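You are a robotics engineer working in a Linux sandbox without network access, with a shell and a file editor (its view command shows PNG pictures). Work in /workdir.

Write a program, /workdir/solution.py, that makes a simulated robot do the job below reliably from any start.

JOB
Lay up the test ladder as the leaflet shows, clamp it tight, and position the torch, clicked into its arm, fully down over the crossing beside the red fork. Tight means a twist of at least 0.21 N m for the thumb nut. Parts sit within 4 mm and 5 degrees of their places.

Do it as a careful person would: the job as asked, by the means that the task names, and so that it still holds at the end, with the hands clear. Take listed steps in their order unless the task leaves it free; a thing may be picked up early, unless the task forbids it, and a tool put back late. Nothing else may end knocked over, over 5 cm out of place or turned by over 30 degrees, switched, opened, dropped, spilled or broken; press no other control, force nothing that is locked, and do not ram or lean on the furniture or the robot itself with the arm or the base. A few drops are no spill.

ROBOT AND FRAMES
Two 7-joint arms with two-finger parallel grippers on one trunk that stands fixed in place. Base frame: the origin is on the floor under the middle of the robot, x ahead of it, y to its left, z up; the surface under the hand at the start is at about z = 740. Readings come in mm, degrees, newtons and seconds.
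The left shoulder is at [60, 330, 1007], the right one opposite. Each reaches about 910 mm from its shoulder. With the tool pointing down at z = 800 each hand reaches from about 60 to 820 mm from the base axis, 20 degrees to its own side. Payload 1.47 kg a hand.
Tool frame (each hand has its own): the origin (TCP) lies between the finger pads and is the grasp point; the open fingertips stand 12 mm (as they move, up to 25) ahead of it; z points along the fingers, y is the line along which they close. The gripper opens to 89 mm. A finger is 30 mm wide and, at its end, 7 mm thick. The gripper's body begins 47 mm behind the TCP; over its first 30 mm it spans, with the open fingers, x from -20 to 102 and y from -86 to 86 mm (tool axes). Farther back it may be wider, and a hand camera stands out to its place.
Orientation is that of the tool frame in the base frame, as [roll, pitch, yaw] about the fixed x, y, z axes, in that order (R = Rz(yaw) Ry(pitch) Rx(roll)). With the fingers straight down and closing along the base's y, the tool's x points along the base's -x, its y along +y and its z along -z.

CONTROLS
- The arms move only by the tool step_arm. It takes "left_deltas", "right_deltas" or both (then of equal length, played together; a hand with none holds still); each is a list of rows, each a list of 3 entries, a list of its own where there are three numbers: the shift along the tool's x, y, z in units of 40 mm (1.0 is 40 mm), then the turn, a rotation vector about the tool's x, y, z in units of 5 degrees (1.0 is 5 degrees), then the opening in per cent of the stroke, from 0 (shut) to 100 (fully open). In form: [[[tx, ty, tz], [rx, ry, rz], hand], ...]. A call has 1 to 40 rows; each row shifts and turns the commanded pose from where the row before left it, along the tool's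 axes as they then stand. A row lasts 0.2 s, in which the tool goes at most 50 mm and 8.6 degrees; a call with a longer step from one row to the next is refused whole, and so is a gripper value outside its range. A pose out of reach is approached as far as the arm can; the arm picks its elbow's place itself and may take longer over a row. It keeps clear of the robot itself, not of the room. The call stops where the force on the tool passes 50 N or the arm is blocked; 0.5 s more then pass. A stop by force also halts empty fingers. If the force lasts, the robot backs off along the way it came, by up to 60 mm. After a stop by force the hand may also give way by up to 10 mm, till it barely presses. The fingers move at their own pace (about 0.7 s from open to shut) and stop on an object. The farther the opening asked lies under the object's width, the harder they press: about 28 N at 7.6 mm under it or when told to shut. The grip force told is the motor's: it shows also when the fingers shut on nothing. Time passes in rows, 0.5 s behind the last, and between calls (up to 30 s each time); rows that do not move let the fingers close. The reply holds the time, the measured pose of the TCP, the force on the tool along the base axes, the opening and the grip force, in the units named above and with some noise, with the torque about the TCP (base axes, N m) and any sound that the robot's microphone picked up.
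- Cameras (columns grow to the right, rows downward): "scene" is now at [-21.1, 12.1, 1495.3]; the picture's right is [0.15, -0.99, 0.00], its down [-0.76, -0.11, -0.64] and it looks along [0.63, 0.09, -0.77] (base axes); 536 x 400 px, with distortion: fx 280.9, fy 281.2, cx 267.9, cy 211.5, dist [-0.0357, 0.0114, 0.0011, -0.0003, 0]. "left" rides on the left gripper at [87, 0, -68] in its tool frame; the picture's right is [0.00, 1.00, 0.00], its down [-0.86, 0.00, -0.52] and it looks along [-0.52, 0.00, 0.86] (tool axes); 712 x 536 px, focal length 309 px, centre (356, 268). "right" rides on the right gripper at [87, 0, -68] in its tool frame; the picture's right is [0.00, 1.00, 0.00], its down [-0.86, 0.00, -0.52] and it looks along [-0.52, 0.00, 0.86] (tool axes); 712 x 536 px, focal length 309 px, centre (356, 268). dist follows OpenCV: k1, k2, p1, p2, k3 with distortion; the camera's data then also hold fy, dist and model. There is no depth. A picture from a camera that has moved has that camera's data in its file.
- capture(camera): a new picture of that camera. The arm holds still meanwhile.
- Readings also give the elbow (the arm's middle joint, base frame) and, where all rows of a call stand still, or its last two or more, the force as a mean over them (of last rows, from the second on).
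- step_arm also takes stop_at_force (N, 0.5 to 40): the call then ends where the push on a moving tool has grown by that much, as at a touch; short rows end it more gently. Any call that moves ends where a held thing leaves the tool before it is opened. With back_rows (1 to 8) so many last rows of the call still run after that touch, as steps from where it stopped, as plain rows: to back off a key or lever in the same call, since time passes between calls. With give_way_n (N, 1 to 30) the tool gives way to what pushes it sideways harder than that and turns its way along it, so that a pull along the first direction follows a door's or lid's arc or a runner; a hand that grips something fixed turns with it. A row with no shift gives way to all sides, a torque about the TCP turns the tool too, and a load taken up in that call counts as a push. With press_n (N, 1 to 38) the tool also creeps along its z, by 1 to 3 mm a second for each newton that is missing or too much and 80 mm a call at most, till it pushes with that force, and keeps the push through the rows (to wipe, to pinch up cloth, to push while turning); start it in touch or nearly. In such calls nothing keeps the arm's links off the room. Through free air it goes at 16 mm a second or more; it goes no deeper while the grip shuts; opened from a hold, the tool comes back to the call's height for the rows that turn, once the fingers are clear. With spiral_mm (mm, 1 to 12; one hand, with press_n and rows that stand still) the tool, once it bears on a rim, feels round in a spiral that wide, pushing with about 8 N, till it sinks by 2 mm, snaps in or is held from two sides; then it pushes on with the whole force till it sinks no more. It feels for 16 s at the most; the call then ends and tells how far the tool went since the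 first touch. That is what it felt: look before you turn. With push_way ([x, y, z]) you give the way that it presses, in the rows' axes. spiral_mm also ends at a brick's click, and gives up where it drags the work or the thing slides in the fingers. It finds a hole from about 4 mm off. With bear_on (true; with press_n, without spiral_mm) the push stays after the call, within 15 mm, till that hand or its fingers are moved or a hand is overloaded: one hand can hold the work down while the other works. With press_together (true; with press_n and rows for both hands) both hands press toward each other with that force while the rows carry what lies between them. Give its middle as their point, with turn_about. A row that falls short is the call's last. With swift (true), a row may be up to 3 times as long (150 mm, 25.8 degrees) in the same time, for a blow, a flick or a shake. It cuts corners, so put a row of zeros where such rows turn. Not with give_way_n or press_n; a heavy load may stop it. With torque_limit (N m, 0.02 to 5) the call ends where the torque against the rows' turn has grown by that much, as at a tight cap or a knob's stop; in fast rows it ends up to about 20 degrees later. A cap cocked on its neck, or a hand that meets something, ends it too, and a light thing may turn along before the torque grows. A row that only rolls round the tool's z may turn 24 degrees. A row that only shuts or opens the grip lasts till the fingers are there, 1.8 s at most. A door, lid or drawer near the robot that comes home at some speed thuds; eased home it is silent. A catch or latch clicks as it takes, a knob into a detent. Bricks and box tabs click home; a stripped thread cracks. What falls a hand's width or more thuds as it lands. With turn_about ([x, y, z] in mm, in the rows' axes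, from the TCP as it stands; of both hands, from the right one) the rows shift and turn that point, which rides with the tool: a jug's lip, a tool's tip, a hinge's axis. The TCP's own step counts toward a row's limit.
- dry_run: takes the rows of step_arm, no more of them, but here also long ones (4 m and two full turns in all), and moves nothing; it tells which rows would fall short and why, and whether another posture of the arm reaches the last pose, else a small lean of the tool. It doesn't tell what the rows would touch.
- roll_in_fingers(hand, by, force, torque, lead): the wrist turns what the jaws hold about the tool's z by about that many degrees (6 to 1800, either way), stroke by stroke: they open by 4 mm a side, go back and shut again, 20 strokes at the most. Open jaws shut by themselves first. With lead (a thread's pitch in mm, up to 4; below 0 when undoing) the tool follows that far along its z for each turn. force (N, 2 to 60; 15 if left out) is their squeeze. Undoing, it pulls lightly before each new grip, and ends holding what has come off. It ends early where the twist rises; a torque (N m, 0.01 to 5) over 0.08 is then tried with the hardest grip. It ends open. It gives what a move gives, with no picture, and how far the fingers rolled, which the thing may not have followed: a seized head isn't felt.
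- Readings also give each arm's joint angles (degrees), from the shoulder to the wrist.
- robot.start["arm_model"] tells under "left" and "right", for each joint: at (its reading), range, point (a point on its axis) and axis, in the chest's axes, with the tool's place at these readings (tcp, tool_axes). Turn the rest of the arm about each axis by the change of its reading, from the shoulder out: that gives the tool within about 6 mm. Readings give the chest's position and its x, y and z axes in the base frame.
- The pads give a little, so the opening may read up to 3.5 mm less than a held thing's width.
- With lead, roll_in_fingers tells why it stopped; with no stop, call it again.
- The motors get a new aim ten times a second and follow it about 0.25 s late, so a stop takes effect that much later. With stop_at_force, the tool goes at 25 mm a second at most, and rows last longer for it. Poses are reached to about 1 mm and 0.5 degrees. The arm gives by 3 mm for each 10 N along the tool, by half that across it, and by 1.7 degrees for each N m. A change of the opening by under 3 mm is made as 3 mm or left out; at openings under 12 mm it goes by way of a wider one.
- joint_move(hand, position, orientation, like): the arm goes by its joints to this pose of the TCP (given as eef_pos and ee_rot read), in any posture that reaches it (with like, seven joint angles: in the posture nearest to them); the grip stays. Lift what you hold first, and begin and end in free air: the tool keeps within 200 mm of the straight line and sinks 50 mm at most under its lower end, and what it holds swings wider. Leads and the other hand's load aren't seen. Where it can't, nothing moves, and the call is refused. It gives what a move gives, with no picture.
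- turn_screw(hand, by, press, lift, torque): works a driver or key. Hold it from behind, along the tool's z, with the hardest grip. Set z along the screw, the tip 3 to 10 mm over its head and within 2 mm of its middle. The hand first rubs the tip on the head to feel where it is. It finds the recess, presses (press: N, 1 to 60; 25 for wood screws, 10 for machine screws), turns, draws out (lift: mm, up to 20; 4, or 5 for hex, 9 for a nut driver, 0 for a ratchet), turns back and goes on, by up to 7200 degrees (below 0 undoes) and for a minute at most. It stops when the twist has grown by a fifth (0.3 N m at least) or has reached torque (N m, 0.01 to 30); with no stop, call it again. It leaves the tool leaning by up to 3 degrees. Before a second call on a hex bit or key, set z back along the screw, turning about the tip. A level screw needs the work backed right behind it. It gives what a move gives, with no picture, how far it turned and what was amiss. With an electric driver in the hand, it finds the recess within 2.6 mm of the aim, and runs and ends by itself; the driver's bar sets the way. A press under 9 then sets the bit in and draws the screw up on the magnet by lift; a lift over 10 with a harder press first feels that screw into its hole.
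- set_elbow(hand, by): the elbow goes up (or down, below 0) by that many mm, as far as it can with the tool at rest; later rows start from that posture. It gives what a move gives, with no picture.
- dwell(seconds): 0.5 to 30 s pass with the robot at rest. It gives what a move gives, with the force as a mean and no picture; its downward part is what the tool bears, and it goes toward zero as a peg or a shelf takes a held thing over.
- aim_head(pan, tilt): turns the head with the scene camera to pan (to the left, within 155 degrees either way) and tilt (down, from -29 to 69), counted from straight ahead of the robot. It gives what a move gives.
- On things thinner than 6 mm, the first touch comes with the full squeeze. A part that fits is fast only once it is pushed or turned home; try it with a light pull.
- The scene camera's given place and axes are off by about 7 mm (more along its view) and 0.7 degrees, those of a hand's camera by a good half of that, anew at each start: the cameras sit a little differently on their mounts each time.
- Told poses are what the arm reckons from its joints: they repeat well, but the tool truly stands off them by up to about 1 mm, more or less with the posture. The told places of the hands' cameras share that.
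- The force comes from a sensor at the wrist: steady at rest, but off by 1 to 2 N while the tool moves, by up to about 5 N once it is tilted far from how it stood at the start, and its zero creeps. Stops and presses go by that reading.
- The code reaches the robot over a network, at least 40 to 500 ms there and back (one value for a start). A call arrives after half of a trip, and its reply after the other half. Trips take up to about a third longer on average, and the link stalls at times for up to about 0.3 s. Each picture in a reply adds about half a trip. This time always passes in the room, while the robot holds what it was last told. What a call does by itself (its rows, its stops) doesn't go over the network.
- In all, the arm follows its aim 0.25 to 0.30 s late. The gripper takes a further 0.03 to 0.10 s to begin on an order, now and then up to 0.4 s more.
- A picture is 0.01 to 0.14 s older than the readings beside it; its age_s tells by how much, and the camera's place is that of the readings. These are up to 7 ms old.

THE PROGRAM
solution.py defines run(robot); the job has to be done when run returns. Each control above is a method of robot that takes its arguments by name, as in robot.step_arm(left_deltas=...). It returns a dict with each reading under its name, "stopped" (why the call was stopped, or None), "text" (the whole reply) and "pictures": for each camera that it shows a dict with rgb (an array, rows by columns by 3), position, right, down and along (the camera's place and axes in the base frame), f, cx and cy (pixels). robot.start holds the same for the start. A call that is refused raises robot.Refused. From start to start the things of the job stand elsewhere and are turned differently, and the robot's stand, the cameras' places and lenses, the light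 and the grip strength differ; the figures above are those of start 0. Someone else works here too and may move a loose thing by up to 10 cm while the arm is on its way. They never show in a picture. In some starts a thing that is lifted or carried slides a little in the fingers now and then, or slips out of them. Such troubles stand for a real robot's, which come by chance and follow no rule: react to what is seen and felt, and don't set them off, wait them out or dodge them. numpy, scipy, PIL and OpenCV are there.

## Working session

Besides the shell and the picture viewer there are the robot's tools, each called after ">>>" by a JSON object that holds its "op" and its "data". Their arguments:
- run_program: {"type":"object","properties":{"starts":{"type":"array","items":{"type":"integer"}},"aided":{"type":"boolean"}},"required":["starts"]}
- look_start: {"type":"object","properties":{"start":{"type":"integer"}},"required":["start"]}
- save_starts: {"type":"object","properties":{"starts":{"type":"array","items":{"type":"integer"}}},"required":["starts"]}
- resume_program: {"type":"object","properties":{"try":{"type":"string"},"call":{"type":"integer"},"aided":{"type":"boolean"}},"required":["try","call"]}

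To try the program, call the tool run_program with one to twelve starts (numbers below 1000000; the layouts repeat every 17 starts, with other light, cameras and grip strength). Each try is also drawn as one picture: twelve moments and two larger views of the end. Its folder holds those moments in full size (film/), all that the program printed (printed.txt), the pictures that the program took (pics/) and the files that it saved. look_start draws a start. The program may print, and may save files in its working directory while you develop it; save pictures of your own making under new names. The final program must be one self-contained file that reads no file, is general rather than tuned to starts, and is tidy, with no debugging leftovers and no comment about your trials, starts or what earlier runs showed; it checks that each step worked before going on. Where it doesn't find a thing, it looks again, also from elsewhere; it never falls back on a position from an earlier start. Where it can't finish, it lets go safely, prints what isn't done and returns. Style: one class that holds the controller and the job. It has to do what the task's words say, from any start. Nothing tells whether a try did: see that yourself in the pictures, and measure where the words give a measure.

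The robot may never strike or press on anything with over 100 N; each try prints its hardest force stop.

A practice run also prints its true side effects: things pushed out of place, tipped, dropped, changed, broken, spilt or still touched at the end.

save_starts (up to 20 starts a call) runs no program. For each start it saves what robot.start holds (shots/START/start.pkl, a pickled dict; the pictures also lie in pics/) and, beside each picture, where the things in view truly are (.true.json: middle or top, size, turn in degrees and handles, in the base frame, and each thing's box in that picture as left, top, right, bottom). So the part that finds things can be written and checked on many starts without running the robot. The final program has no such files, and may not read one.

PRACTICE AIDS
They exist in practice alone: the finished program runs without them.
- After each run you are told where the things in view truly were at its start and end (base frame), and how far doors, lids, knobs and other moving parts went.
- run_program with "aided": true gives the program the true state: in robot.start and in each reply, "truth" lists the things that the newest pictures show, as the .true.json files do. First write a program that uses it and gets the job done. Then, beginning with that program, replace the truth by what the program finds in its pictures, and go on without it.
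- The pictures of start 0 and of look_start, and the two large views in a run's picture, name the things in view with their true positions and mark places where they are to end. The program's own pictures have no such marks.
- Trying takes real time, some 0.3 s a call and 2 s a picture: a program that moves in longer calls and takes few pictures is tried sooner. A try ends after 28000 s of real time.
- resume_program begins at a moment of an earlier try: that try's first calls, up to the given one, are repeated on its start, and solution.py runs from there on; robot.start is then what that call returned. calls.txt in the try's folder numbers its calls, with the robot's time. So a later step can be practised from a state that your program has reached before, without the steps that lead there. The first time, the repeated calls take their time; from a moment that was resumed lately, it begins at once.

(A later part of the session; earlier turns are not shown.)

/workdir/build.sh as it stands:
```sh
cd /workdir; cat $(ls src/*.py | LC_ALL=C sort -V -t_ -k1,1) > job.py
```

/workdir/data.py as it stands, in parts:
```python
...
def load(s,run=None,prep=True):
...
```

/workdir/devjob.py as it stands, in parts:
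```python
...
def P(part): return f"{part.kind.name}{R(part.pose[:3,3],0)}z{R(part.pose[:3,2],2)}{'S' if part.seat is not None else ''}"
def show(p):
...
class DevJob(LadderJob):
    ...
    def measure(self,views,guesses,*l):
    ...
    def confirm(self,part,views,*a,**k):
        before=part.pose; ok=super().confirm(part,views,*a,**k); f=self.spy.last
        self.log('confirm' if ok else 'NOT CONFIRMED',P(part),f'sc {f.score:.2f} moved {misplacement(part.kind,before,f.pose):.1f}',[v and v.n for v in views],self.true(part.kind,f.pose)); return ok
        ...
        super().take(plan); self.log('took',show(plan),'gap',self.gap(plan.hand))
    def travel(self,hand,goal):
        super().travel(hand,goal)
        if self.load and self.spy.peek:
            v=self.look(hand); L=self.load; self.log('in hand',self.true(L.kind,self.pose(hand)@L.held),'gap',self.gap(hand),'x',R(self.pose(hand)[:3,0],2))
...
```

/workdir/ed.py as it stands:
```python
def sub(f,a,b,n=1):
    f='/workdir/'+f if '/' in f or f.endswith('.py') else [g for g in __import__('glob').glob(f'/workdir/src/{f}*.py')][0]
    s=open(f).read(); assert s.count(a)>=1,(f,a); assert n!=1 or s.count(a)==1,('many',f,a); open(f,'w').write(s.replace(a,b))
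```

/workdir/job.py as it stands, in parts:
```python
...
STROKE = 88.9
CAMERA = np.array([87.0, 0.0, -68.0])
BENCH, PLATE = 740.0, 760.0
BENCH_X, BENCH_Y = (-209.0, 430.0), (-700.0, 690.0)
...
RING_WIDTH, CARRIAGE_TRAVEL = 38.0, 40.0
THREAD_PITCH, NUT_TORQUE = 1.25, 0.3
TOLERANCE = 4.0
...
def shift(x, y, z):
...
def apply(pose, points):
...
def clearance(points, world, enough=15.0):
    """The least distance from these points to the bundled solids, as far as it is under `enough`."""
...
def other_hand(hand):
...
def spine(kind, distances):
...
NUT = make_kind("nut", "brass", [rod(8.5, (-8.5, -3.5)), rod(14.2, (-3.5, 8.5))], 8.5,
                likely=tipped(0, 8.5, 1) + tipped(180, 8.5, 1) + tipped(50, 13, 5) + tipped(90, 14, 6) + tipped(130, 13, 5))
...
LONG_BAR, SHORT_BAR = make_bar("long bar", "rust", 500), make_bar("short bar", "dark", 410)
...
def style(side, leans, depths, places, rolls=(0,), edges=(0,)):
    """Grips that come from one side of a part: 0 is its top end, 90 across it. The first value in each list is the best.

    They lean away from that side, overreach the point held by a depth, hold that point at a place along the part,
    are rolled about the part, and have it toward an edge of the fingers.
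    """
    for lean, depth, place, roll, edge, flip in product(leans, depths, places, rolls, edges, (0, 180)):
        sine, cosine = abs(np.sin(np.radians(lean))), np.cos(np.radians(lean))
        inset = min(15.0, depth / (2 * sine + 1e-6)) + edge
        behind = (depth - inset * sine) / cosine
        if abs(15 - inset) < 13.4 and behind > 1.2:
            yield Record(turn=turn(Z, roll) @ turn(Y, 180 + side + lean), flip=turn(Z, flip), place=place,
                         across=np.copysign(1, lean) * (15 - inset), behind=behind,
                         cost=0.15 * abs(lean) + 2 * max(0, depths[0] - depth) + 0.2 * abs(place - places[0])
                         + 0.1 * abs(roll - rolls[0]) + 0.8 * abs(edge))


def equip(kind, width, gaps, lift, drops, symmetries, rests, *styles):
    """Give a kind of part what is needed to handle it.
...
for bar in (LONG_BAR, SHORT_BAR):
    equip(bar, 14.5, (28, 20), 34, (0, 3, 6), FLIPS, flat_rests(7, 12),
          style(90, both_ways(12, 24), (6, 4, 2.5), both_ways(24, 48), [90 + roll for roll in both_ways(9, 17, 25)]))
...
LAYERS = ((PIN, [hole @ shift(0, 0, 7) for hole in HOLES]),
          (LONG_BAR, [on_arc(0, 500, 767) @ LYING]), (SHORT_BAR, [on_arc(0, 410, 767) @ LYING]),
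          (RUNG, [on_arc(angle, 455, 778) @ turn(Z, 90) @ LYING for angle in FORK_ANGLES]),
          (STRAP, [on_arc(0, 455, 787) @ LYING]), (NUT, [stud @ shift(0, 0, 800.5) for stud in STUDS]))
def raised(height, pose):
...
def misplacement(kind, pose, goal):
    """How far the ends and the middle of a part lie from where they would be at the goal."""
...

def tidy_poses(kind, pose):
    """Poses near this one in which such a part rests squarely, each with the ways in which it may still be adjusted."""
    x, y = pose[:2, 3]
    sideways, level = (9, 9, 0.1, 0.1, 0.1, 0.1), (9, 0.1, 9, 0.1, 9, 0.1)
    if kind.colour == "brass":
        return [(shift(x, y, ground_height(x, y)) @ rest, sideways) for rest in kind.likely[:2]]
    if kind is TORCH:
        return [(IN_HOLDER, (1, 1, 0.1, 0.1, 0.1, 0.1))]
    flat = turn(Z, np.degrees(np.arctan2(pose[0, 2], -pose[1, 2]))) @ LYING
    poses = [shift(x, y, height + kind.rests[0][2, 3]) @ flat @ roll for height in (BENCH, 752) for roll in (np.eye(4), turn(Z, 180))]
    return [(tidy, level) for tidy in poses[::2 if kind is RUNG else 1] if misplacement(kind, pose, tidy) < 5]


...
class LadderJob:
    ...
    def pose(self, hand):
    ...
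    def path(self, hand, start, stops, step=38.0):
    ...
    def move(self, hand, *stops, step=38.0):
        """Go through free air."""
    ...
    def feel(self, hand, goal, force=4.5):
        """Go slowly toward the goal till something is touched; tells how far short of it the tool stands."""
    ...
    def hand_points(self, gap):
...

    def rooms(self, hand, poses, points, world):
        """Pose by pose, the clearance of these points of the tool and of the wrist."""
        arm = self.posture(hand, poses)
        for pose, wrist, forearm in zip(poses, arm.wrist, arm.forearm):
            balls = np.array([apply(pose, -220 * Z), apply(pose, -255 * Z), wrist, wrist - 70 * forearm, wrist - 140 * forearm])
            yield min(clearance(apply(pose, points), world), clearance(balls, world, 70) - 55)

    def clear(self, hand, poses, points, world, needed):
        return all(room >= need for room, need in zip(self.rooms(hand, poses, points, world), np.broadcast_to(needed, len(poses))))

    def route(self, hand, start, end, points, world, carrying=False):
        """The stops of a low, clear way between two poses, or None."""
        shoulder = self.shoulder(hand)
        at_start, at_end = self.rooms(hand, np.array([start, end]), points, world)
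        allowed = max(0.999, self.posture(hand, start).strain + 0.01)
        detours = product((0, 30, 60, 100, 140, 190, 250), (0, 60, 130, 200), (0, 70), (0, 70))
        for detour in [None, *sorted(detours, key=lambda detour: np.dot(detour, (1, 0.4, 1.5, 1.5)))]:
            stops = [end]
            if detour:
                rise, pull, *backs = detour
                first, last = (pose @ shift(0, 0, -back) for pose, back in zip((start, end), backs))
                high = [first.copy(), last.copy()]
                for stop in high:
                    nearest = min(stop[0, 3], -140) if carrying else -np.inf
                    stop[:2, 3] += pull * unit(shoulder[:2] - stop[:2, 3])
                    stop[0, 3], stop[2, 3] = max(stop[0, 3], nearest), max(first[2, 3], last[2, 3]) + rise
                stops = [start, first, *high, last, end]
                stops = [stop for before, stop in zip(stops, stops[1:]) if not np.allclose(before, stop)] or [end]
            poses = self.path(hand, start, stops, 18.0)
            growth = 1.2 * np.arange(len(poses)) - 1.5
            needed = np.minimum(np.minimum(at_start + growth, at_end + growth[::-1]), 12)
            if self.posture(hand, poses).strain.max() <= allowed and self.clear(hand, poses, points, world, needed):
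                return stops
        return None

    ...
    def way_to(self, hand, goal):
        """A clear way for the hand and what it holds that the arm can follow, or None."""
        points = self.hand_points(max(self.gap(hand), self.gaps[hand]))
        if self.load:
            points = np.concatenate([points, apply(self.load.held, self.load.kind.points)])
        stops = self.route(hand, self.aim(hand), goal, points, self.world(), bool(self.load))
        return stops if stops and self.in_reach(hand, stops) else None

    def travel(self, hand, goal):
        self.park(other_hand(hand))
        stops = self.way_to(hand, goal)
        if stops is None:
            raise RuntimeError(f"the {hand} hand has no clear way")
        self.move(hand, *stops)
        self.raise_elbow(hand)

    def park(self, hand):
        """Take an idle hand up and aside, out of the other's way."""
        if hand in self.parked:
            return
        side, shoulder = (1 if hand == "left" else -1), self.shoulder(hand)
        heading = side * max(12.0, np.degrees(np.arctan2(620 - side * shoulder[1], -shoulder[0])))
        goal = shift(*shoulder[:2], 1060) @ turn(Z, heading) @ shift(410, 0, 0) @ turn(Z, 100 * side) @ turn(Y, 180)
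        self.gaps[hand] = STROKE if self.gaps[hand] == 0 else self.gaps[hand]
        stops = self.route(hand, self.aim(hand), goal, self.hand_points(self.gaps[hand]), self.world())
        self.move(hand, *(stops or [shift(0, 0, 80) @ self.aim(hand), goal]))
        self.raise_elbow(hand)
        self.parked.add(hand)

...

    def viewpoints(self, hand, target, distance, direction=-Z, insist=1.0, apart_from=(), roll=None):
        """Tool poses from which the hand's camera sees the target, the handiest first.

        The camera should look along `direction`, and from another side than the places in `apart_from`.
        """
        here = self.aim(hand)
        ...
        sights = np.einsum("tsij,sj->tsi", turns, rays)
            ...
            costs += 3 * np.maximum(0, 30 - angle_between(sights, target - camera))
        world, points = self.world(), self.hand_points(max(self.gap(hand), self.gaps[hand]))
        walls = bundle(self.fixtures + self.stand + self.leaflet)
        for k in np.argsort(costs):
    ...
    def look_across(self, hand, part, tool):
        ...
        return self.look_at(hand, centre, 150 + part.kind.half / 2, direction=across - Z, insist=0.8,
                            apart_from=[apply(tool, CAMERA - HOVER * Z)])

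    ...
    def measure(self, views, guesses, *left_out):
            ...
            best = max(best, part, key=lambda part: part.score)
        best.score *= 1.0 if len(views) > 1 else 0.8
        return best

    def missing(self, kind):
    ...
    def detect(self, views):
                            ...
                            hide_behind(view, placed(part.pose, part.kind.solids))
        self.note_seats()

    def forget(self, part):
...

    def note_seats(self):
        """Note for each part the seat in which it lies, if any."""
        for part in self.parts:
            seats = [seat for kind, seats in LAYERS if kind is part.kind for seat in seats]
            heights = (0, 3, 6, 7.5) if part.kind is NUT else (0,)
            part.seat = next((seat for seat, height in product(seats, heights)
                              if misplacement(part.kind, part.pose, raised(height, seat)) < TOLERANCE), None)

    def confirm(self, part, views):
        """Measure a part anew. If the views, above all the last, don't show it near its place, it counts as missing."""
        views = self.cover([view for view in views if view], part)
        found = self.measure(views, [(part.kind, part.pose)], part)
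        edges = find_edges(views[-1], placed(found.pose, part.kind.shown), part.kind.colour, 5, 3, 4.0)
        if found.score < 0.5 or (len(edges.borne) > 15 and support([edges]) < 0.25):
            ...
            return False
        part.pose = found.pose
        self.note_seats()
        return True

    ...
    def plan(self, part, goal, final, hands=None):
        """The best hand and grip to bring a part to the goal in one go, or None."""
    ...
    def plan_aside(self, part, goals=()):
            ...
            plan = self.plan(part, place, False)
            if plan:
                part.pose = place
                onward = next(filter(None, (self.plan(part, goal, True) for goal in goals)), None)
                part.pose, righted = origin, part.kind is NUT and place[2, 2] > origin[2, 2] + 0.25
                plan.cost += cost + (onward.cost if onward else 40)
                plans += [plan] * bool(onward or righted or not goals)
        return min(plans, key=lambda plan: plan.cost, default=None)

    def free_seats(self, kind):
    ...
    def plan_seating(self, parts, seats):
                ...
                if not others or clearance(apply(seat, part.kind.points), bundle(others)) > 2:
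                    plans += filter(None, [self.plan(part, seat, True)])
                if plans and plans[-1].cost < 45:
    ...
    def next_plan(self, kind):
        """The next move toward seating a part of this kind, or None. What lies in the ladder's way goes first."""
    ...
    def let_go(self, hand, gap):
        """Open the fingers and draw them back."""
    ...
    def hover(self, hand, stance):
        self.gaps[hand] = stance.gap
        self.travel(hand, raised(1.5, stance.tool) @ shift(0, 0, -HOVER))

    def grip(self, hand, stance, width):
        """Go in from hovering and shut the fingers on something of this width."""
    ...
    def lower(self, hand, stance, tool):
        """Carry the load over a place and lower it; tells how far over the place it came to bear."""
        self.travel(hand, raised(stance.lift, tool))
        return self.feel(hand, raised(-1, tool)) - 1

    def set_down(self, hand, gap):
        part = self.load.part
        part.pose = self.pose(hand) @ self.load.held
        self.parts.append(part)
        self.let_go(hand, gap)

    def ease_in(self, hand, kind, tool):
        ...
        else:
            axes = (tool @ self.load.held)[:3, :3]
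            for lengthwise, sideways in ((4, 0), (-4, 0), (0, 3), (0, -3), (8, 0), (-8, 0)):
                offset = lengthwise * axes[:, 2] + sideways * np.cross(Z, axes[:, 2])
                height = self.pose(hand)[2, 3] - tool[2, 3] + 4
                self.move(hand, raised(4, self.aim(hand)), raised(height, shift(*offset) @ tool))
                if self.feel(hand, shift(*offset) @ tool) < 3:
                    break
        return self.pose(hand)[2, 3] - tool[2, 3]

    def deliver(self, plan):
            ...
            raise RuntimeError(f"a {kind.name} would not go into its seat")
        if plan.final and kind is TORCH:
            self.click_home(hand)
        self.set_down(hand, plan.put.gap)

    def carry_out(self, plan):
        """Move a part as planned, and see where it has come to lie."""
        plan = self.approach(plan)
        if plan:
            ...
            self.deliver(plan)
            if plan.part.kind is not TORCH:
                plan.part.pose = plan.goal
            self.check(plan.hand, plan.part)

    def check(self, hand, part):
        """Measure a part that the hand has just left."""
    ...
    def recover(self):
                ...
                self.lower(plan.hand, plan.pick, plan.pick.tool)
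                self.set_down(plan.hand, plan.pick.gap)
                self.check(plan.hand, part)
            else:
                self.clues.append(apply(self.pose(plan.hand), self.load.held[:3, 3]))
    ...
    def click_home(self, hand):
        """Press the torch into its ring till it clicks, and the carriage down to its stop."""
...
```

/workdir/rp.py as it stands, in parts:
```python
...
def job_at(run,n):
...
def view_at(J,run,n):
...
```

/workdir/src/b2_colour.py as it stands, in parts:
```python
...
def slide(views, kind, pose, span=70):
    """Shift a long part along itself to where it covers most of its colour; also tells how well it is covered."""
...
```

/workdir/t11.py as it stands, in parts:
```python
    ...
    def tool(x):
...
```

```bash
cd /workdir; python3 - <<'E'
from ed import sub
# viewpoints that show given points
sub('d_','''insist=1.0, apart_from=(), roll=None):''','''insist=1.0, apart_from=(), showing=(), roll=None):''')
sub('d_','''        The camera should look along `direction`, and from another side than the places in `apart_from`.
''','''        The camera should look along `direction`, from another side than the places in `apart_from`, and have the
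        points in `showing` in its picture, clear of the fingers.
''')
sub('d_','''        world, points = self.world(), self.hand_points(max(self.gap(hand), self.gaps[hand]))
        walls''','''        for point in showing:
            seen = (np.einsum("pi,pij->pj", point - poses[:, :3, 3], poses[:, :3, :3]) - CAMERA) @ CAMERA_AXES.T
            right, down = np.abs(seen[:, 0]) / np.abs(seen[:, 2]), seen[:, 1] / np.abs(seen[:, 2])
            costs += 35 * ((right > 1.02) | (down < -0.75) | (down > 0.03 + 0.6 * np.maximum(0, right - 0.35)))
        world, points = self.world(), self.hand_points(max(self.gap(hand), self.gaps[hand]))
        walls''')
sub('a1','''CAMERA = np.array([87.0, 0.0, -68.0])
''','''CAMERA, CAMERA_AXES = np.array([87.0, 0.0, -68.0]), np.array([[0, 1, 0], [-0.86, 0, -0.52], [-0.52, 0, 0.86]])
''')
sub('e_','''apart_from=[apply(tool, CAMERA - HOVER * Z)])''','''apart_from=[apply(tool, CAMERA - HOVER * Z)],
                            showing=apply(part.pose, spine(part.kind, (-part.kind.half, part.kind.half))))''')
# seats
sub('a3','''def tidy_poses(kind, pose):
    """Poses near this one in which such a part rests squarely, each with the ways in which it may still be adjusted."""
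    x, y = pose[:2, 3]
''','''def seat_near(kind, pose, within):
    """The seat in which a part at this pose lies, and its exact place there: a nut may be higher up on its stud."""
    for other, seats in LAYERS:
        for seat in seats if other is kind else ():
            place = raised(np.clip(pose[2, 3] - seat[2, 3], 0, 7.5 * (kind is NUT)), seat)
            if misplacement(kind, pose, place) < within:
                return seat, place
    return None, None


def tidy_poses(kind, pose):
    """Poses near this one in which such a part rests squarely, each with the ways in which it may still be adjusted."""
    x, y = pose[:2, 3]
    place = seat_near(kind, pose, 7)[1]
    if place is not None:
        return [(place, (1.5, 1.5, 1.5, 0.1, 0.1, 0.1))]
''')
sub('f_track','''    def note_seats(self):
        """Note for each part the seat in which it lies, if any."""
        for part in self.parts:
            seats = [seat for kind, seats in LAYERS if kind is part.kind for seat in seats]
            heights = (0, 3, 6, 7.5) if part.kind is NUT else (0,)
            part.seat = next((seat for seat, height in product(seats, heights)
                              if misplacement(part.kind, part.pose, raised(height, seat)) < TOLERANCE), None)

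''','')
sub('f_track','''        found = self.measure(views, [(part.kind, part.pose)], part)
''','''        if part.kind is SHORT_BAR and part.seat is not None and slide(views, part.kind, part.seat, 0)[1] > 0.6:
            return True  # Down in its seat, this bar has no outline but that of its shadow.
        found = self.measure(views, [(part.kind, part.pose)], part)
''')
sub('f_track','''        part.pose = found.pose
        self.note_seats()
''','''        part.pose, part.seat = found.pose, found.seat
''')
sub('f_find','''        self.note_seats()
''','')
sub('f_find','''        best.score *= 1.0 if len(views) > 1 else 0.8
''','''        best.score *= 1.0 if len(views) > 1 else 0.8
        best.seat = seat_near(best.kind, best.pose, TOLERANCE)[0]
''')
# routes
sub('c_','''    def rooms(self, hand, poses, points, world):''','''    def rooms(self, hand, poses, points, world, enough=15.0):''')
sub('c_','''yield min(clearance(apply(pose, points), world), clearance(balls, world, 70) - 55)''','''yield min(clearance(apply(pose, points), world, enough), clearance(balls, world, 55 + enough) - 55)''')
sub('c_','''        return all(room >= need for room, need in zip(self.rooms(hand, poses, points, world), np.broadcast_to(needed, len(poses))))
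''','''        rooms = self.rooms(hand, poses, points, world, max(np.max(needed) + 1, 3))
        return all(room >= need for room, need in zip(rooms, np.broadcast_to(needed, len(poses))))
''')
sub('c_','''    def route(self, hand, start, end, points, world, carrying=False):
        """The stops of a low, clear way between two poses, or None."""
        shoulder = self.shoulder(hand)
        at_start, at_end = self.rooms(hand, np.array([start, end]), points, world)
''','''    def route(self, hand, start, end, gap, world, load=None):
        """The stops of a low, clear way between two poses, or None. A load stays over the bench."""
        shoulder, points, margin = self.shoulder(hand), self.hand_points(gap), 12.0
        if load:
            points, margin = np.concatenate([points, apply(load.held, load.kind.points)]), 14 + 0.07 * load.kind.half
        at_start, at_end = self.rooms(hand, np.array([start, end]), points, world, margin)
''')
sub('c_','''        for detour in [None, *sorted(detours, key=lambda detour: np.dot(detour, (1, 0.4, 1.5, 1.5)))]:
''','''        detours = sorted(detours, key=lambda detour: np.dot(detour, (1, 0.4, 1.5, 1.5)))
        for detour in [detour for detour in detours if detour[0]] if load else [None, *detours]:
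''')
sub('c_','''nearest = min(stop[0, 3], -140) if carrying else -np.inf''','''nearest = min(stop[0, 3], -140) if load else -np.inf''')
sub('c_','''            growth = 1.2 * np.arange(len(poses)) - 1.5
            needed = np.minimum(np.minimum(at_start + growth, at_end + growth[::-1]), 12)
''','''            growth = (2.0 if load else 1.2) * np.arange(len(poses)) - 2
            needed = np.minimum(np.minimum(at_start + growth, at_end + growth[::-1]), margin)
''')
sub('c_','''        points = self.hand_points(max(self.gap(hand), self.gaps[hand]))
        if self.load:
            points = np.concatenate([points, apply(self.load.held, self.load.kind.points)])
        stops = self.route(hand, self.aim(hand), goal, points, self.world(), bool(self.load))
''','''        stops = self.route(hand, self.aim(hand), goal, max(self.gap(hand), self.gaps[hand]), self.world(), self.load)
''')
sub('c_','''    def travel(self, hand, goal):
        self.park(other_hand(hand))
        stops = self.way_to(hand, goal)
        if stops is None:
''','''    def travel(self, hand, goal, onward):
        """Go to the goal, from where the tool is to go on to the pose `onward`."""
        self.park(other_hand(hand))
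        stops = self.way_to(hand, goal)
        if stops is None:
            self.failures.append((hand, onward))
''')
sub('c_','''goal, self.hand_points(self.gaps[hand]), self.world())''','''goal, self.gaps[hand], self.world())''')
sub('h_','''shift(0, 0, -HOVER))

    def grip''','''shift(0, 0, -HOVER), stance.tool)

    def grip''')
sub('h_','''self.travel(hand, raised(stance.lift, tool))''','''self.travel(hand, raised(stance.lift, tool), stance.tool)''')
sub('h_','''        if plan:
            self.hover(hand, plan.pick)
        return plan
''','''        if plan:
            ends = [raised(stance.lift, stance.tool) for stance in (plan.pick, plan.put)]
            if not self.route(hand, *ends, part.kind.width, self.world(part), Record(kind=part.kind, held=plan.held)):
                self.failures += [(hand, plan.pick.tool), (hand, plan.put.tool)]
                raise RuntimeError(f"there is no clear way for a {part.kind.name}")
            self.hover(hand, plan.pick)
        return plan
''')
sub('h_','''    def set_down(self, hand, gap):
        part = self.load.part
        part.pose = self.pose(hand) @ self.load.held
        self.parts.append(part)
        self.let_go(hand, gap)
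''','''    def set_down(self, hand, stance, pose):
        """Leave the load at this pose, and see where it has come to lie."""
        part = self.load.part
        part.pose, part.seat = pose, seat_near(part.kind, pose, TOLERANCE)[0]
        self.parts.append(part)
        self.let_go(hand, stance.gap)
        self.check(hand, part)
''')
sub('h_','''        else:
            axes = (tool @ self.load.held)[:3, :3]
            for lengthwise, sideways in ((4, 0), (-4, 0), (0, 3), (0, -3), (8, 0), (-8, 0)):
                offset = lengthwise * axes[:, 2] + sideways * np.cross(Z, axes[:, 2])
                height = self.pose(hand)[2, 3] - tool[2, 3] + 4
                self.move(hand, raised(4, self.aim(hand)), raised(height, shift(*offset) @ tool))
                if self.feel(hand, shift(*offset) @ tool) < 3:
                    break
''','''        else:
            axis = (tool @ self.load.held)[:3, 2]
            for lengthwise, sideways in ((0, 0), (5, 0), (-5, 0), (0, 4), (0, -4), (10, 0), (-10, 0)):
                goal = shift(*lengthwise * axis + sideways * np.cross(Z, axis)) @ tool
                self.move(hand, raised(4, self.aim(hand)), raised(self.aim(hand)[2, 3] - tool[2, 3] + 4, goal))
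                if self.feel(hand, raised(-1, goal), 9) < 3.5:
                    break
''')
sub('h_','''        if plan.final and kind is TORCH:
            self.click_home(hand)
        self.set_down(hand, plan.put.gap)
''','''        if plan.final and kind is TORCH:
            self.click_home(hand)
            self.set_down(hand, plan.put, self.pose(hand) @ self.load.held)
        else:
            self.set_down(hand, plan.put, plan.goal)
''')
sub('h_','''        """Move a part as planned, and see where it has come to lie."""
''','')
sub('h_','''            if plan.part.kind is not TORCH:
                plan.part.pose = plan.goal
            self.check(plan.hand, plan.part)
''','')
sub('h_','''                self.set_down(plan.hand, plan.pick.gap)
                self.check(plan.hand, part)
''','''                self.set_down(plan.hand, plan.pick, part.pose)
''')
# the nut is set on its stud higher than it ends
sub('g_','''                    plans += filter(None, [self.plan(part, seat, True)])''','''                    plans += filter(None, [self.plan(part, raised(THREAD_LENGTH * (part.kind is NUT), seat), True)])''')
sub('g_','''next(filter(None, (self.plan(part, goal, True) for goal in goals)), None)''','''next(filter(None, (self.plan(part, goal, True) for goal in goals)), None)''')
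sub('a1','THREAD_PITCH, NUT_TORQUE = 1.25, 0.3','THREAD_PITCH, THREAD_LENGTH, NUT_TORQUE = 1.25, 7.5, 0.3')
sub('a3','7.5 * (kind is NUT)','THREAD_LENGTH * (kind is NUT)')
sub('a3','+ 0.1 * abs(roll - rolls[0])','+ 0.8 * abs(roll - rolls[0])')
sub('a3','equip(bar, 14.5, (28, 20), 34, (0, 3, 6)','equip(bar, 14.5, (28, 20), 34, (0, 3)')
sub('devjob.py','''    def travel(self,hand,goal):
        super().travel(hand,goal)''','''    def travel(self,hand,*a):
        super().travel(hand,*a)''')
sub('devjob.py','''before=part.pose; ok=super().confirm(part,views,*a,**k); f=self.spy.last''','''before=part.pose; self.spy.last=Record(score=9,pose=before); ok=super().confirm(part,views,*a,**k); f=self.spy.last''')
E
grep -n "free_seats\|seats\[" src/*.py | cut -c1-170
```

```text
src/g_plan.py:115:    def free_seats(self, kind):
src/g_plan.py:142:            plan = (part.kind is kind and self.plan_seating([part], self.free_seats(kind))) or self.plan_aside(part)
src/g_plan.py:146:        seats = self.free_seats(kind)
src/g_plan.py:148:        return plan or next(filter(None, (self.plan_aside(part, seats[:2]) for part in loose)), None)
src/i_job.py:38:        kind = next((kind for kind, _ in LAYERS if self.free_seats(kind)), None)
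```

```bash
cd /workdir; python3 - <<'E'
from ed import sub
sub('g_','''self.plan(part, raised(THREAD_LENGTH * (part.kind is NUT), seat), True)''','''self.plan(part, seat, True)''')
sub('g_','''        """The empty seats for this kind, those farthest to the robot's side first."""''','''        """Where parts of this kind still have to be put, the places farthest to the robot's side first."""''')
sub('g_','''        seats = [seat for other, seats in LAYERS if other is kind for seat in seats if not any(part.seat is seat for part in self.parts)]
''','''        seats = [raised(THREAD_LENGTH * (kind is NUT), seat) for other, seats in LAYERS if other is kind
                 for seat in seats if not any(part.seat is seat for part in self.parts)]
''')
sub('a3','equip(NUT, 28.8, (42, 35), 16, (0, 3)','equip(NUT, 28.8, (42, 35), 16, (0,)')
sub('i_','if setbacks > 8','if setbacks > 5')
E
sh build.sh; cat > /tmp/a.py <<'E'
import sys; sys.path.insert(0,'/workdir')
from rp import *
run='023_start2'; J=job_at(run,254); plan=J.next_plan(LONG_BAR); print(show(plan)); part=plan.part
ends = [raised(s.lift, s.tool) for s in (plan.pick, plan.put)]; t=time.time()
print(np.array(J.route(plan.hand,*ends,14,J.world(part),Record(kind=part.kind,held=plan.held)))[:,:3,3],time.time()-t)
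print(J.confirm(part,[view_at(J,run,n) for n in (258,262)]),P(part))
p=next(J.viewpoints('left',part.pose[:3,3],237,showing=apply(part.pose,spine(part.kind,(-170,170))))); print(p)
for run,ns in (('023_start10',(226,230)),('023_start0',(231,234))):
    J=job_at(run,ns[0]); part=[p for p in J.parts if p.kind is LONG_BAR][0]
    if run[-2]=='t': part.pose=LAYERS[1][1][0]
    print(J.confirm(part,[view_at(J,run,n) for n in ns]),P(part))
E
python3 /tmp/a.py
```

```text
long bar[-26.0, 465.0, 749.0]z[0.99, -0.17, 0.04]->[29.0, 0.0, 767.0] l C32 [t12 g28 c4] [t0 g19 c25 d0]
[[-25.69 469.1  852.37]
 [ 28.8    0.   852.37]
 [ 28.8    0.   822.37]] 0.032503604888916016
True long bar[-26.0, 465.0, 748.0]z[0.98, -0.17, 0.04]
[[  0.17  -0.98  -0.   -27.93]
 [ -0.94  -0.17  -0.31 526.8 ]
 [  0.3    0.05  -0.95 893.54]
 [  0.     0.     0.     1.  ]]
True long bar[-6.0, 400.0, 759.0]z[1.0, 0.0, 0.0]Traceback (most recent call last):
  File "/tmp/a.py", line 9, in <module>
    J=job_at(run,ns[0]); part=[p for p in J.parts if p.kind is LONG_BAR][0]
                              ~~~~~~~~~~~~~~~~~~~~~~~~~~~~~~~~~~~~~~~~~~^^^
IndexError: list index out of range
```

>>> {"op": "run_program", "data": {"starts": [0,2,4,5,7,9,10,12], "aided": true}}

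```text
start 0: the program ran to its end; ended at 622 s after 341 calls; force stops 0; side effects: none; picture: runs/024_start0/film.png
truly, at the start (base frame, mm): locating pin middle [704.0, 116.0, 758.0], turned -125.0 degrees; locating pin middle [769.0, 289.0, 763.0], turned 152.0 degrees; locating pin middle [699.0, 292.0, 763.0], turned -24.0 degrees; locating pin middle [693.0, -60.0, 763.0], turned 153.0 degrees; long curved bar middle [602.0, 541.0, 747.0], turned 169.0 degrees; short curved bar middle [590.0, 408.0, 759.0], turned 0.0 degrees; ladder rung middle [420.0, -339.0, 756.0], turned 5.0 degrees; ladder rung middle [470.0, -343.0, 756.0], turned 9.0 degrees; ladder rung middle [515.0, -337.0, 756.0], turned -5.0 degrees; ladder rung middle [548.0, -318.0, 756.0], turned -1.0 degrees; ladder rung middle [586.0, -318.0, 756.0], turned -10.0 degrees; ladder rung middle [722.0, -252.0, 744.0], turned -15.0 degrees; ladder rung middle [784.0, -204.0, 744.0], turned -2.0 degrees; clamp strap middle [590.0, 346.0, 757.0], turned 0.0 degrees; thumb nut middle [598.0, 24.0, 768.0], turned 118.0 degrees; thumb nut middle [718.0, 67.0, 767.0], turned 43.0 degrees
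truly, at the end (base frame, mm): locating pin middle [536.0, -21.0, 767.0], turned -83.0 degrees; locating pin middle [536.0, 181.0, 767.0], turned 139.0 degrees; locating pin middle [594.0, 195.0, 767.0], turned -41.0 degrees; locating pin middle [594.0, -36.0, 767.0], turned 149.0 degrees; long curved bar middle [609.0, 81.0, 767.0], turned -90.0 degrees; short curved bar middle [599.0, 333.0, 759.0], turned 0.0 degrees; ladder rung middle [420.0, -339.0, 756.0], turned 5.0 degrees; ladder rung middle [470.0, -343.0, 756.0], turned 9.0 degrees; ladder rung middle [515.0, -337.0, 756.0], turned -5.0 degrees; ladder rung middle [548.0, -318.0, 756.0], turned -1.0 degrees; ladder rung middle [586.0, -318.0, 756.0], turned -10.0 degrees; ladder rung middle [722.0, -252.0, 744.0], turned -15.0 degrees; ladder rung middle [784.0, -204.0, 744.0], turned -2.0 degrees; clamp strap middle [598.0, 309.0, 757.0], turned 0.0 degrees; thumb nut middle [422.0, 21.0, 748.0], turned 51.0 degrees; thumb nut middle [718.0, 67.0, 767.0], turned 43.0 degrees
Setback: the left hand was stopped: stopped in row 15 (left hand): the held thing left the tool; the commanded pose is now the measured one
Setback: no short bar can be moved
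Setback: no short bar can be moved
Setback: no short bar can be moved
Setback: no short bar can be moved
Setback: no short bar can be moved

start 2: the program ran to its end; ended at 783 s after 441 calls; force stops 0; side effects: none; picture: runs/024_start2/film.png
truly, at the start (base frame, mm): locating pin middle [653.0, 292.0, 763.0], turned 61.0 degrees; locating pin middle [655.0, 100.0, 758.0], turned -57.0 degrees; locating pin middle [714.0, 312.0, 763.0], turned 24.0 degrees; locating pin middle [739.0, 66.0, 763.0], turned -93.0 degrees; long curved bar middle [516.0, 580.0, 752.0], turned -10.0 degrees; short curved bar middle [540.0, 458.0, 759.0], turned 0.0 degrees; ladder rung middle [376.0, -275.0, 756.0], turned -3.0 degrees; ladder rung middle [416.0, -282.0, 756.0], turned 4.0 degrees; ladder rung middle [457.0, -298.0, 756.0], turned -2.0 degrees; ladder rung middle [497.0, -300.0, 756.0], turned -2.0 degrees; ladder rung middle [540.0, -284.0, 756.0], turned 3.0 degrees; ladder rung middle [578.0, -276.0, 756.0], turned 1.0 degrees; ladder rung middle [700.0, -170.0, 744.0], turned 12.0 degrees; clamp strap middle [540.0, 396.0, 757.0], turned 0.0 degrees; thumb nut middle [587.0, 380.0, 748.0], turned 65.0 degrees; thumb nut middle [535.0, 264.0, 768.0], turned 70.0 degrees
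truly, at the end (base frame, mm): locating pin middle [544.0, 245.0, 767.0], turned 49.0 degrees; locating pin middle [544.0, 15.0, 767.0], turned -15.0 degrees; locating pin middle [486.0, 231.0, 767.0], turned 2.0 degrees; locating pin middle [486.0, 29.0, 767.0], turned 164.0 degrees; long curved bar middle [558.0, 130.0, 767.0], turned -90.0 degrees; short curved bar middle [471.0, 130.0, 767.0], turned -90.0 degrees; ladder rung middle [520.0, 44.0, 778.0], turned 79.0 degrees; ladder rung middle [527.0, 174.0, 778.0], turned 95.0 degrees; ladder rung middle [526.0, 87.0, 778.0], turned 84.0 degrees; ladder rung middle [529.0, 130.0, 778.0], turned 90.0 degrees; ladder rung middle [521.0, 217.0, 778.0], turned 101.0 degrees; ladder rung middle [509.0, 260.0, 778.0], turned 106.0 degrees; ladder rung middle [700.0, -170.0, 744.0], turned 12.0 degrees; clamp strap middle [540.0, 396.0, 757.0], turned 0.0 degrees; thumb nut middle [587.0, 380.0, 748.0], turned 65.0 degrees; thumb nut middle [372.0, 190.0, 748.0], turned 67.0 degrees
Setback: there is no clear way for a rung
Setback: there is no clear way for a rung
Setback: there is no clear way for a rung
Setback: there is no clear way for a rung
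Setback: there is no clear way for a rung
Setback: there is no clear way for a rung

start 4: the program ran to its end; ended at 922 s after 521 calls; force stops 0; side effects: none; picture: runs/024_start4/film.png
truly, at the start (base frame, mm): locating pin middle [673.0, 574.0, 763.0], turned 43.0 degrees; locating pin middle [600.0, 164.0, 763.0], turned 84.0 degrees; locating pin middle [315.0, 132.0, 747.0], turned 91.0 degrees; locating pin middle [460.0, 349.0, 763.0], turned -115.0 degrees; long curved bar middle [490.0, 515.0, 759.0], turned 0.0 degrees; short curved bar middle [490.0, 458.0, 759.0], turned 0.0 degrees; ladder rung middle [336.0, -286.0, 756.0], turned 6.0 degrees; ladder rung middle [370.0, -274.0, 756.0], turned 2.0 degrees; ladder rung middle [411.0, -300.0, 756.0], turned -7.0 degrees; ladder rung middle [449.0, -282.0, 756.0], turned 2.0 degrees; ladder rung middle [481.0, -258.0, 756.0], turned -2.0 degrees; ladder rung middle [643.0, -272.0, 744.0], turned -26.0 degrees; ladder rung middle [529.0, -302.0, 756.0], turned 5.0 degrees; clamp strap middle [490.0, 396.0, 757.0], turned 0.0 degrees; thumb nut middle [475.0, 114.0, 768.0], turned 104.0 degrees; thumb nut middle [401.0, -36.0, 768.0], turned 136.0 degrees
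truly, at the end (base frame, mm): locating pin middle [436.0, 29.0, 767.0], turned -73.0 degrees; locating pin middle [436.0, 231.0, 767.0], turned 66.0 degrees; locating pin middle [494.0, 14.0, 767.0], turned -119.0 degrees; locating pin middle [494.0, 245.0, 767.0], turned -43.0 degrees; long curved bar middle [508.0, 129.0, 767.0], turned -90.0 degrees; short curved bar middle [421.0, 129.0, 767.0], turned -90.0 degrees; ladder rung middle [469.0, 43.0, 778.0], turned 79.0 degrees; ladder rung middle [476.0, 174.0, 778.0], turned 95.0 degrees; ladder rung middle [477.0, 130.0, 778.0], turned 90.0 degrees; ladder rung middle [469.0, 217.0, 778.0], turned 101.0 degrees; ladder rung middle [459.0, 260.0, 778.0], turned 106.0 degrees; ladder rung middle [459.0, 0.0, 778.0], turned 74.0 degrees; ladder rung middle [475.0, 86.0, 778.0], turned 84.0 degrees; clamp strap middle [463.0, 130.0, 787.0], turned -90.0 degrees; thumb nut middle [323.0, 9.0, 748.0], turned 119.0 degrees; thumb nut middle [323.0, 70.0, 748.0], turned 68.0 degrees
Setback: the right hand has no clear way
Setback: the right hand has no clear way
Setback: the right hand has no clear way
Setback: the right hand has no clear way
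Setback: the right hand has no clear way
Setback: the right hand has no clear way

start 5: the program ran to its end; ended at 1490 s after 694 calls; force stops 0; side effects: none; picture: runs/024_start5/film.png
truly, at the start (base frame, mm): locating pin middle [400.0, 350.0, 763.0], turned -169.0 degrees; locating pin middle [595.0, 346.0, 763.0], turned -165.0 degrees; locating pin middle [614.0, 22.0, 763.0], turned -180.0 degrees; locating pin middle [542.0, 224.0, 763.0], turned -91.0 degrees; long curved bar middle [456.0, 578.0, 756.0], turned -165.0 degrees; short curved bar middle [440.0, 458.0, 759.0], turned 0.0 degrees; ladder rung middle [273.0, -277.0, 756.0], turned -9.0 degrees; ladder rung middle [326.0, -259.0, 756.0], turned 3.0 degrees; ladder rung middle [359.0, -305.0, 756.0], turned 1.0 degrees; ladder rung middle [397.0, -204.0, 753.0], turned 4.0 degrees; ladder rung middle [547.0, -275.0, 744.0], turned -7.0 degrees; ladder rung middle [455.0, -289.0, 756.0], turned -20.0 degrees; ladder rung middle [606.0, -243.0, 744.0], turned 20.0 degrees; clamp strap middle [440.0, 396.0, 757.0], turned 0.0 degrees; thumb nut middle [271.0, 76.0, 748.0], turned 68.0 degrees; thumb nut middle [386.0, 246.0, 768.0], turned -112.0 degrees
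truly, at the end (base frame, mm): locating pin middle [386.0, 230.0, 767.0], turned 141.0 degrees; locating pin middle [445.0, 15.0, 767.0], turned 107.0 degrees; locating pin middle [386.0, 28.0, 767.0], turned 123.0 degrees; locating pin middle [445.0, 245.0, 767.0], turned -6.0 degrees; long curved bar middle [459.0, 129.0, 767.0], turned -90.0 degrees; short curved bar middle [371.0, 130.0, 767.0], turned -90.0 degrees; ladder rung middle [420.0, 42.0, 778.0], turned 79.0 degrees; ladder rung middle [420.0, 217.0, 778.0], turned 101.0 degrees; ladder rung middle [409.0, 0.0, 778.0], turned 74.0 degrees; ladder rung middle [411.0, 260.0, 778.0], turned 106.0 degrees; ladder rung middle [426.0, 86.0, 778.0], turned 84.0 degrees; ladder rung middle [428.0, 130.0, 778.0], turned 90.0 degrees; ladder rung middle [427.0, 173.0, 778.0], turned -85.0 degrees; clamp strap middle [413.0, 131.0, 787.0], turned -90.0 degrees; thumb nut middle [398.0, 293.0, 800.0], turned 77.0 degrees; thumb nut middle [398.0, -33.0, 800.0], turned -177.0 degrees
Setback: there is no clear way for a rung
Setback: there is no clear way for a rung
Setback: there is no clear way for a rung
Setback: there is no clear way for a rung
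Setback: the stand could not be set

start 7: the program ran to its end; ended at 474 s after 274 calls; force stops 0; side effects: none; picture: runs/024_start7/film.png
truly, at the start (base frame, mm): locating pin middle [555.0, 308.0, 758.0], turned -122.0 degrees; locating pin middle [664.0, 8.0, 763.0], turned 178.0 degrees; locating pin middle [595.0, -157.0, 763.0], turned 175.0 degrees; locating pin middle [275.0, 123.0, 763.0], turned -82.0 degrees; long curved bar middle [430.0, 532.0, 759.0], turned -175.0 degrees; short curved bar middle [440.0, 458.0, 759.0], turned 0.0 degrees; ladder rung middle [279.0, -259.0, 756.0], turned -8.0 degrees; ladder rung middle [325.0, -290.0, 756.0], turned -4.0 degrees; ladder rung middle [366.0, -264.0, 756.0], turned -5.0 degrees; ladder rung middle [398.0, -264.0, 756.0], turned -1.0 degrees; ladder rung middle [436.0, -288.0, 756.0], turned 4.0 degrees; ladder rung middle [476.0, -297.0, 756.0], turned 5.0 degrees; ladder rung middle [561.0, -276.0, 744.0], turned -10.0 degrees; clamp strap middle [440.0, 396.0, 757.0], turned 0.0 degrees; thumb nut middle [395.0, 7.0, 768.0], turned 46.0 degrees; thumb nut middle [375.0, 79.0, 768.0], turned -143.0 degrees
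truly, at the end (base frame, mm): locating pin middle [386.0, 231.0, 767.0], turned 136.0 degrees; locating pin middle [664.0, 8.0, 763.0], turned 178.0 degrees; locating pin middle [385.0, 29.0, 767.0], turned 48.0 degrees; locating pin middle [444.0, 245.0, 767.0], turned 137.0 degrees; long curved bar middle [430.0, 532.0, 759.0], turned -175.0 degrees; short curved bar middle [440.0, 458.0, 759.0], turned 0.0 degrees; ladder rung middle [279.0, -259.0, 756.0], turned -8.0 degrees; ladder rung middle [325.0, -290.0, 756.0], turned -4.0 degrees; ladder rung middle [366.0, -264.0, 756.0], turned -5.0 degrees; ladder rung middle [398.0, -264.0, 756.0], turned -1.0 degrees; ladder rung middle [436.0, -288.0, 756.0], turned 4.0 degrees; ladder rung middle [476.0, -297.0, 756.0], turned 5.0 degrees; ladder rung middle [561.0, -276.0, 744.0], turned -10.0 degrees; clamp strap middle [440.0, 396.0, 757.0], turned 0.0 degrees; thumb nut middle [272.0, -10.0, 748.0], turned -58.0 degrees; thumb nut middle [272.0, 50.0, 748.0], turned -133.0 degrees
Setback: the right hand has no clear way
Setback: no pin can be moved
Setback: no pin can be moved
Setback: no pin can be moved
Setback: no pin can be moved
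Setback: no pin can be moved

start 9: the program ran to its end; ended at 377 s after 213 calls; force stops 0; side effects: none; picture: runs/024_start9/film.png
truly, at the start (base frame, mm): locating pin middle [652.0, 584.0, 763.0], turned -77.0 degrees; locating pin middle [555.0, 687.0, 763.0], turned -100.0 degrees; locating pin middle [547.0, 529.0, 763.0], turned 4.0 degrees; locating pin middle [591.0, 284.0, 763.0], turned -126.0 degrees; long curved bar middle [446.0, 1023.0, 747.0], turned 155.0 degrees; short curved bar middle [407.0, 874.0, 757.0], turned -2.0 degrees; ladder rung middle [262.0, 130.0, 753.0], turned -9.0 degrees; ladder rung middle [319.0, 216.0, 752.0], turned -8.0 degrees; ladder rung middle [363.0, 138.0, 756.0], turned 2.0 degrees; ladder rung middle [406.0, 115.0, 756.0], turned 0.0 degrees; ladder rung middle [434.0, 110.0, 756.0], turned -1.0 degrees; ladder rung middle [477.0, 109.0, 756.0], turned 2.0 degrees; ladder rung middle [632.0, 176.0, 744.0], turned 30.0 degrees; clamp strap middle [440.0, 797.0, 757.0], turned 0.0 degrees; thumb nut middle [452.0, 377.0, 768.0], turned 45.0 degrees; thumb nut middle [469.0, 586.0, 768.0], turned 98.0 degrees
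truly, at the end (base frame, mm): locating pin middle [385.0, 429.0, 767.0], turned 161.0 degrees; locating pin middle [444.0, 645.0, 767.0], turned -161.0 degrees; locating pin middle [386.0, 632.0, 767.0], turned 44.0 degrees; locating pin middle [591.0, 284.0, 763.0], turned -126.0 degrees; long curved bar middle [446.0, 1023.0, 747.0], turned 155.0 degrees; short curved bar middle [407.0, 874.0, 757.0], turned -2.0 degrees; ladder rung middle [262.0, 130.0, 753.0], turned -9.0 degrees; ladder rung middle [319.0, 216.0, 752.0], turned -8.0 degrees; ladder rung middle [363.0, 138.0, 756.0], turned 2.0 degrees; ladder rung middle [406.0, 115.0, 756.0], turned 0.0 degrees; ladder rung middle [434.0, 110.0, 756.0], turned -1.0 degrees; ladder rung middle [477.0, 109.0, 756.0], turned 2.0 degrees; ladder rung middle [632.0, 176.0, 744.0], turned 30.0 degrees; clamp strap middle [440.0, 797.0, 757.0], turned 0.0 degrees; thumb nut middle [609.0, 90.0, 748.0], turned -4.0 degrees; thumb nut middle [561.0, 91.0, 748.0], turned 77.0 degrees
Setback: a grip missed
Setback: the left hand has no clear way
Setback: the left hand has no clear way
Setback: the left hand has no clear way
Setback: the left hand has no clear way
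Setback: the left hand has no clear way

start 10: the program ran to its end; ended at 924 s after 550 calls; force stops 0; side effects: none; picture: runs/024_start10/film.png
truly, at the start (base frame, mm): locating pin middle [599.0, 156.0, 763.0], turned 153.0 degrees; locating pin middle [343.0, 105.0, 763.0], turned -24.0 degrees; locating pin middle [698.0, 284.0, 763.0], turned -173.0 degrees; locating pin middle [746.0, -76.0, 763.0], turned 25.0 degrees; long curved bar middle [490.0, 515.0, 759.0], turned 0.0 degrees; short curved bar middle [490.0, 458.0, 759.0], turned 0.0 degrees; ladder rung middle [326.0, -256.0, 756.0], turned -2.0 degrees; ladder rung middle [372.0, -258.0, 756.0], turned -7.0 degrees; ladder rung middle [408.0, -284.0, 756.0], turned 0.0 degrees; ladder rung middle [444.0, -292.0, 756.0], turned -5.0 degrees; ladder rung middle [489.0, -282.0, 756.0], turned 6.0 degrees; ladder rung middle [619.0, -257.0, 744.0], turned -2.0 degrees; ladder rung middle [538.0, -287.0, 756.0], turned -11.0 degrees; clamp strap middle [490.0, 396.0, 757.0], turned 0.0 degrees; thumb nut middle [474.0, 50.0, 768.0], turned -155.0 degrees; thumb nut middle [464.0, 216.0, 768.0], turned 151.0 degrees
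truly, at the end (base frame, mm): locating pin middle [495.0, 245.0, 767.0], turned 129.0 degrees; locating pin middle [436.0, 231.0, 767.0], turned -16.0 degrees; locating pin middle [495.0, 15.0, 767.0], turned -120.0 degrees; locating pin middle [436.0, 28.0, 767.0], turned -10.0 degrees; long curved bar middle [509.0, 129.0, 767.0], turned -90.0 degrees; short curved bar middle [421.0, 130.0, 767.0], turned -90.0 degrees; ladder rung middle [470.0, 216.0, 778.0], turned 101.0 degrees; ladder rung middle [460.0, 258.0, 778.0], turned 106.0 degrees; ladder rung middle [475.0, 87.0, 778.0], turned 84.0 degrees; ladder rung middle [468.0, 43.0, 778.0], turned 79.0 degrees; ladder rung middle [478.0, 130.0, 778.0], turned 90.0 degrees; ladder rung middle [477.0, 173.0, 778.0], turned -85.0 degrees; ladder rung middle [458.0, 0.0, 778.0], turned 73.0 degrees; clamp strap middle [464.0, 130.0, 787.0], turned -90.0 degrees; thumb nut middle [321.0, 51.0, 748.0], turned -92.0 degrees; thumb nut middle [323.0, -12.0, 748.0], turned 159.0 degrees
Setback: there is no clear way for a rung
Setback: there is no clear way for a rung
Setback: there is no clear way for a rung
Setback: a grip missed
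Setback: a grip missed
Setback: there is no clear way for a strap

start 12: the program ran to its end; ended at 2593 s after 1438 calls; force stops 0; side effects: none; picture: runs/024_start12/film.png
truly, at the start (base frame, mm): locating pin middle [654.0, 48.0, 763.0], turned 145.0 degrees; locating pin middle [715.0, 193.0, 763.0], turned -136.0 degrees; locating pin middle [714.0, 38.0, 763.0], turned 81.0 degrees; locating pin middle [653.0, 181.0, 763.0], turned 94.0 degrees; long curved bar middle [623.0, 474.0, 754.0], turned 175.0 degrees; short curved bar middle [540.0, 358.0, 759.0], turned 0.0 degrees; ladder rung middle [381.0, -369.0, 756.0], turned 5.0 degrees; ladder rung middle [425.0, -377.0, 756.0], turned -4.0 degrees; ladder rung middle [458.0, -378.0, 756.0], turned 0.0 degrees; ladder rung middle [498.0, -379.0, 756.0], turned -1.0 degrees; ladder rung middle [538.0, -394.0, 756.0], turned -4.0 degrees; ladder rung middle [567.0, -394.0, 756.0], turned 1.0 degrees; ladder rung middle [658.0, -387.0, 744.0], turned 161.0 degrees; clamp strap middle [540.0, 297.0, 757.0], turned 0.0 degrees; thumb nut middle [559.0, 44.0, 768.0], turned 94.0 degrees; thumb nut middle [378.0, -7.0, 748.0], turned -32.0 degrees
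truly, at the end (base frame, mm): locating pin middle [486.0, 131.0, 767.0], turned 133.0 degrees; locating pin middle [544.0, -86.0, 767.0], turned 71.0 degrees; locating pin middle [544.0, 145.0, 767.0], turned -138.0 degrees; long curved bar middle [558.0, 31.0, 767.0], turned -89.0 degrees; short curved bar middle [471.0, 29.0, 767.0], turned -90.0 degrees; ladder rung middle [525.0, 73.0, 778.0], turned 95.0 degrees; ladder rung middle [509.0, -100.0, 778.0], turned 73.0 degrees; ladder rung middle [518.0, 116.0, 778.0], turned 101.0 degrees; ladder rung middle [510.0, 159.0, 778.0], turned 106.0 degrees; ladder rung middle [519.0, -57.0, 778.0], turned 79.0 degrees; ladder rung middle [527.0, 29.0, 778.0], turned 90.0 degrees; ladder rung middle [526.0, -14.0, 778.0], turned -95.0 degrees; thumb nut middle [373.0, 49.0, 748.0], turned 24.0 degrees; thumb nut middle [378.0, -7.0, 748.0], turned -32.0 degrees; tacking torch middle [685.0, -120.0, 837.0], turned -90.0 degrees; jig arm middle [614.0, -268.0, 892.0], slid to 0.0 (shut 0.0, open 100.0)
truly, parts that move: jig arm slides from 0 (shut) to 100 (open) mm: 0 at the start, 0 to 0 on the way, 0 at the end
Setback: the right hand was stopped: stopped in row 5 (right hand): the held thing left the tool; the commanded pose is now the measured one
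Setback: a grip missed
Setback: the left hand was stopped: stopped in row 1 (left hand): the held thing left the tool; the commanded pose is now the measured one
Setback: the left hand was stopped: stopped in row 8 (left hand): the held thing left the tool; the commanded pose is now the measured one
Setback: the left hand was stopped: stopped in row 3 (left hand): the held thing left the tool; the commanded pose is now the measured one
Setback: a strap was not found
```

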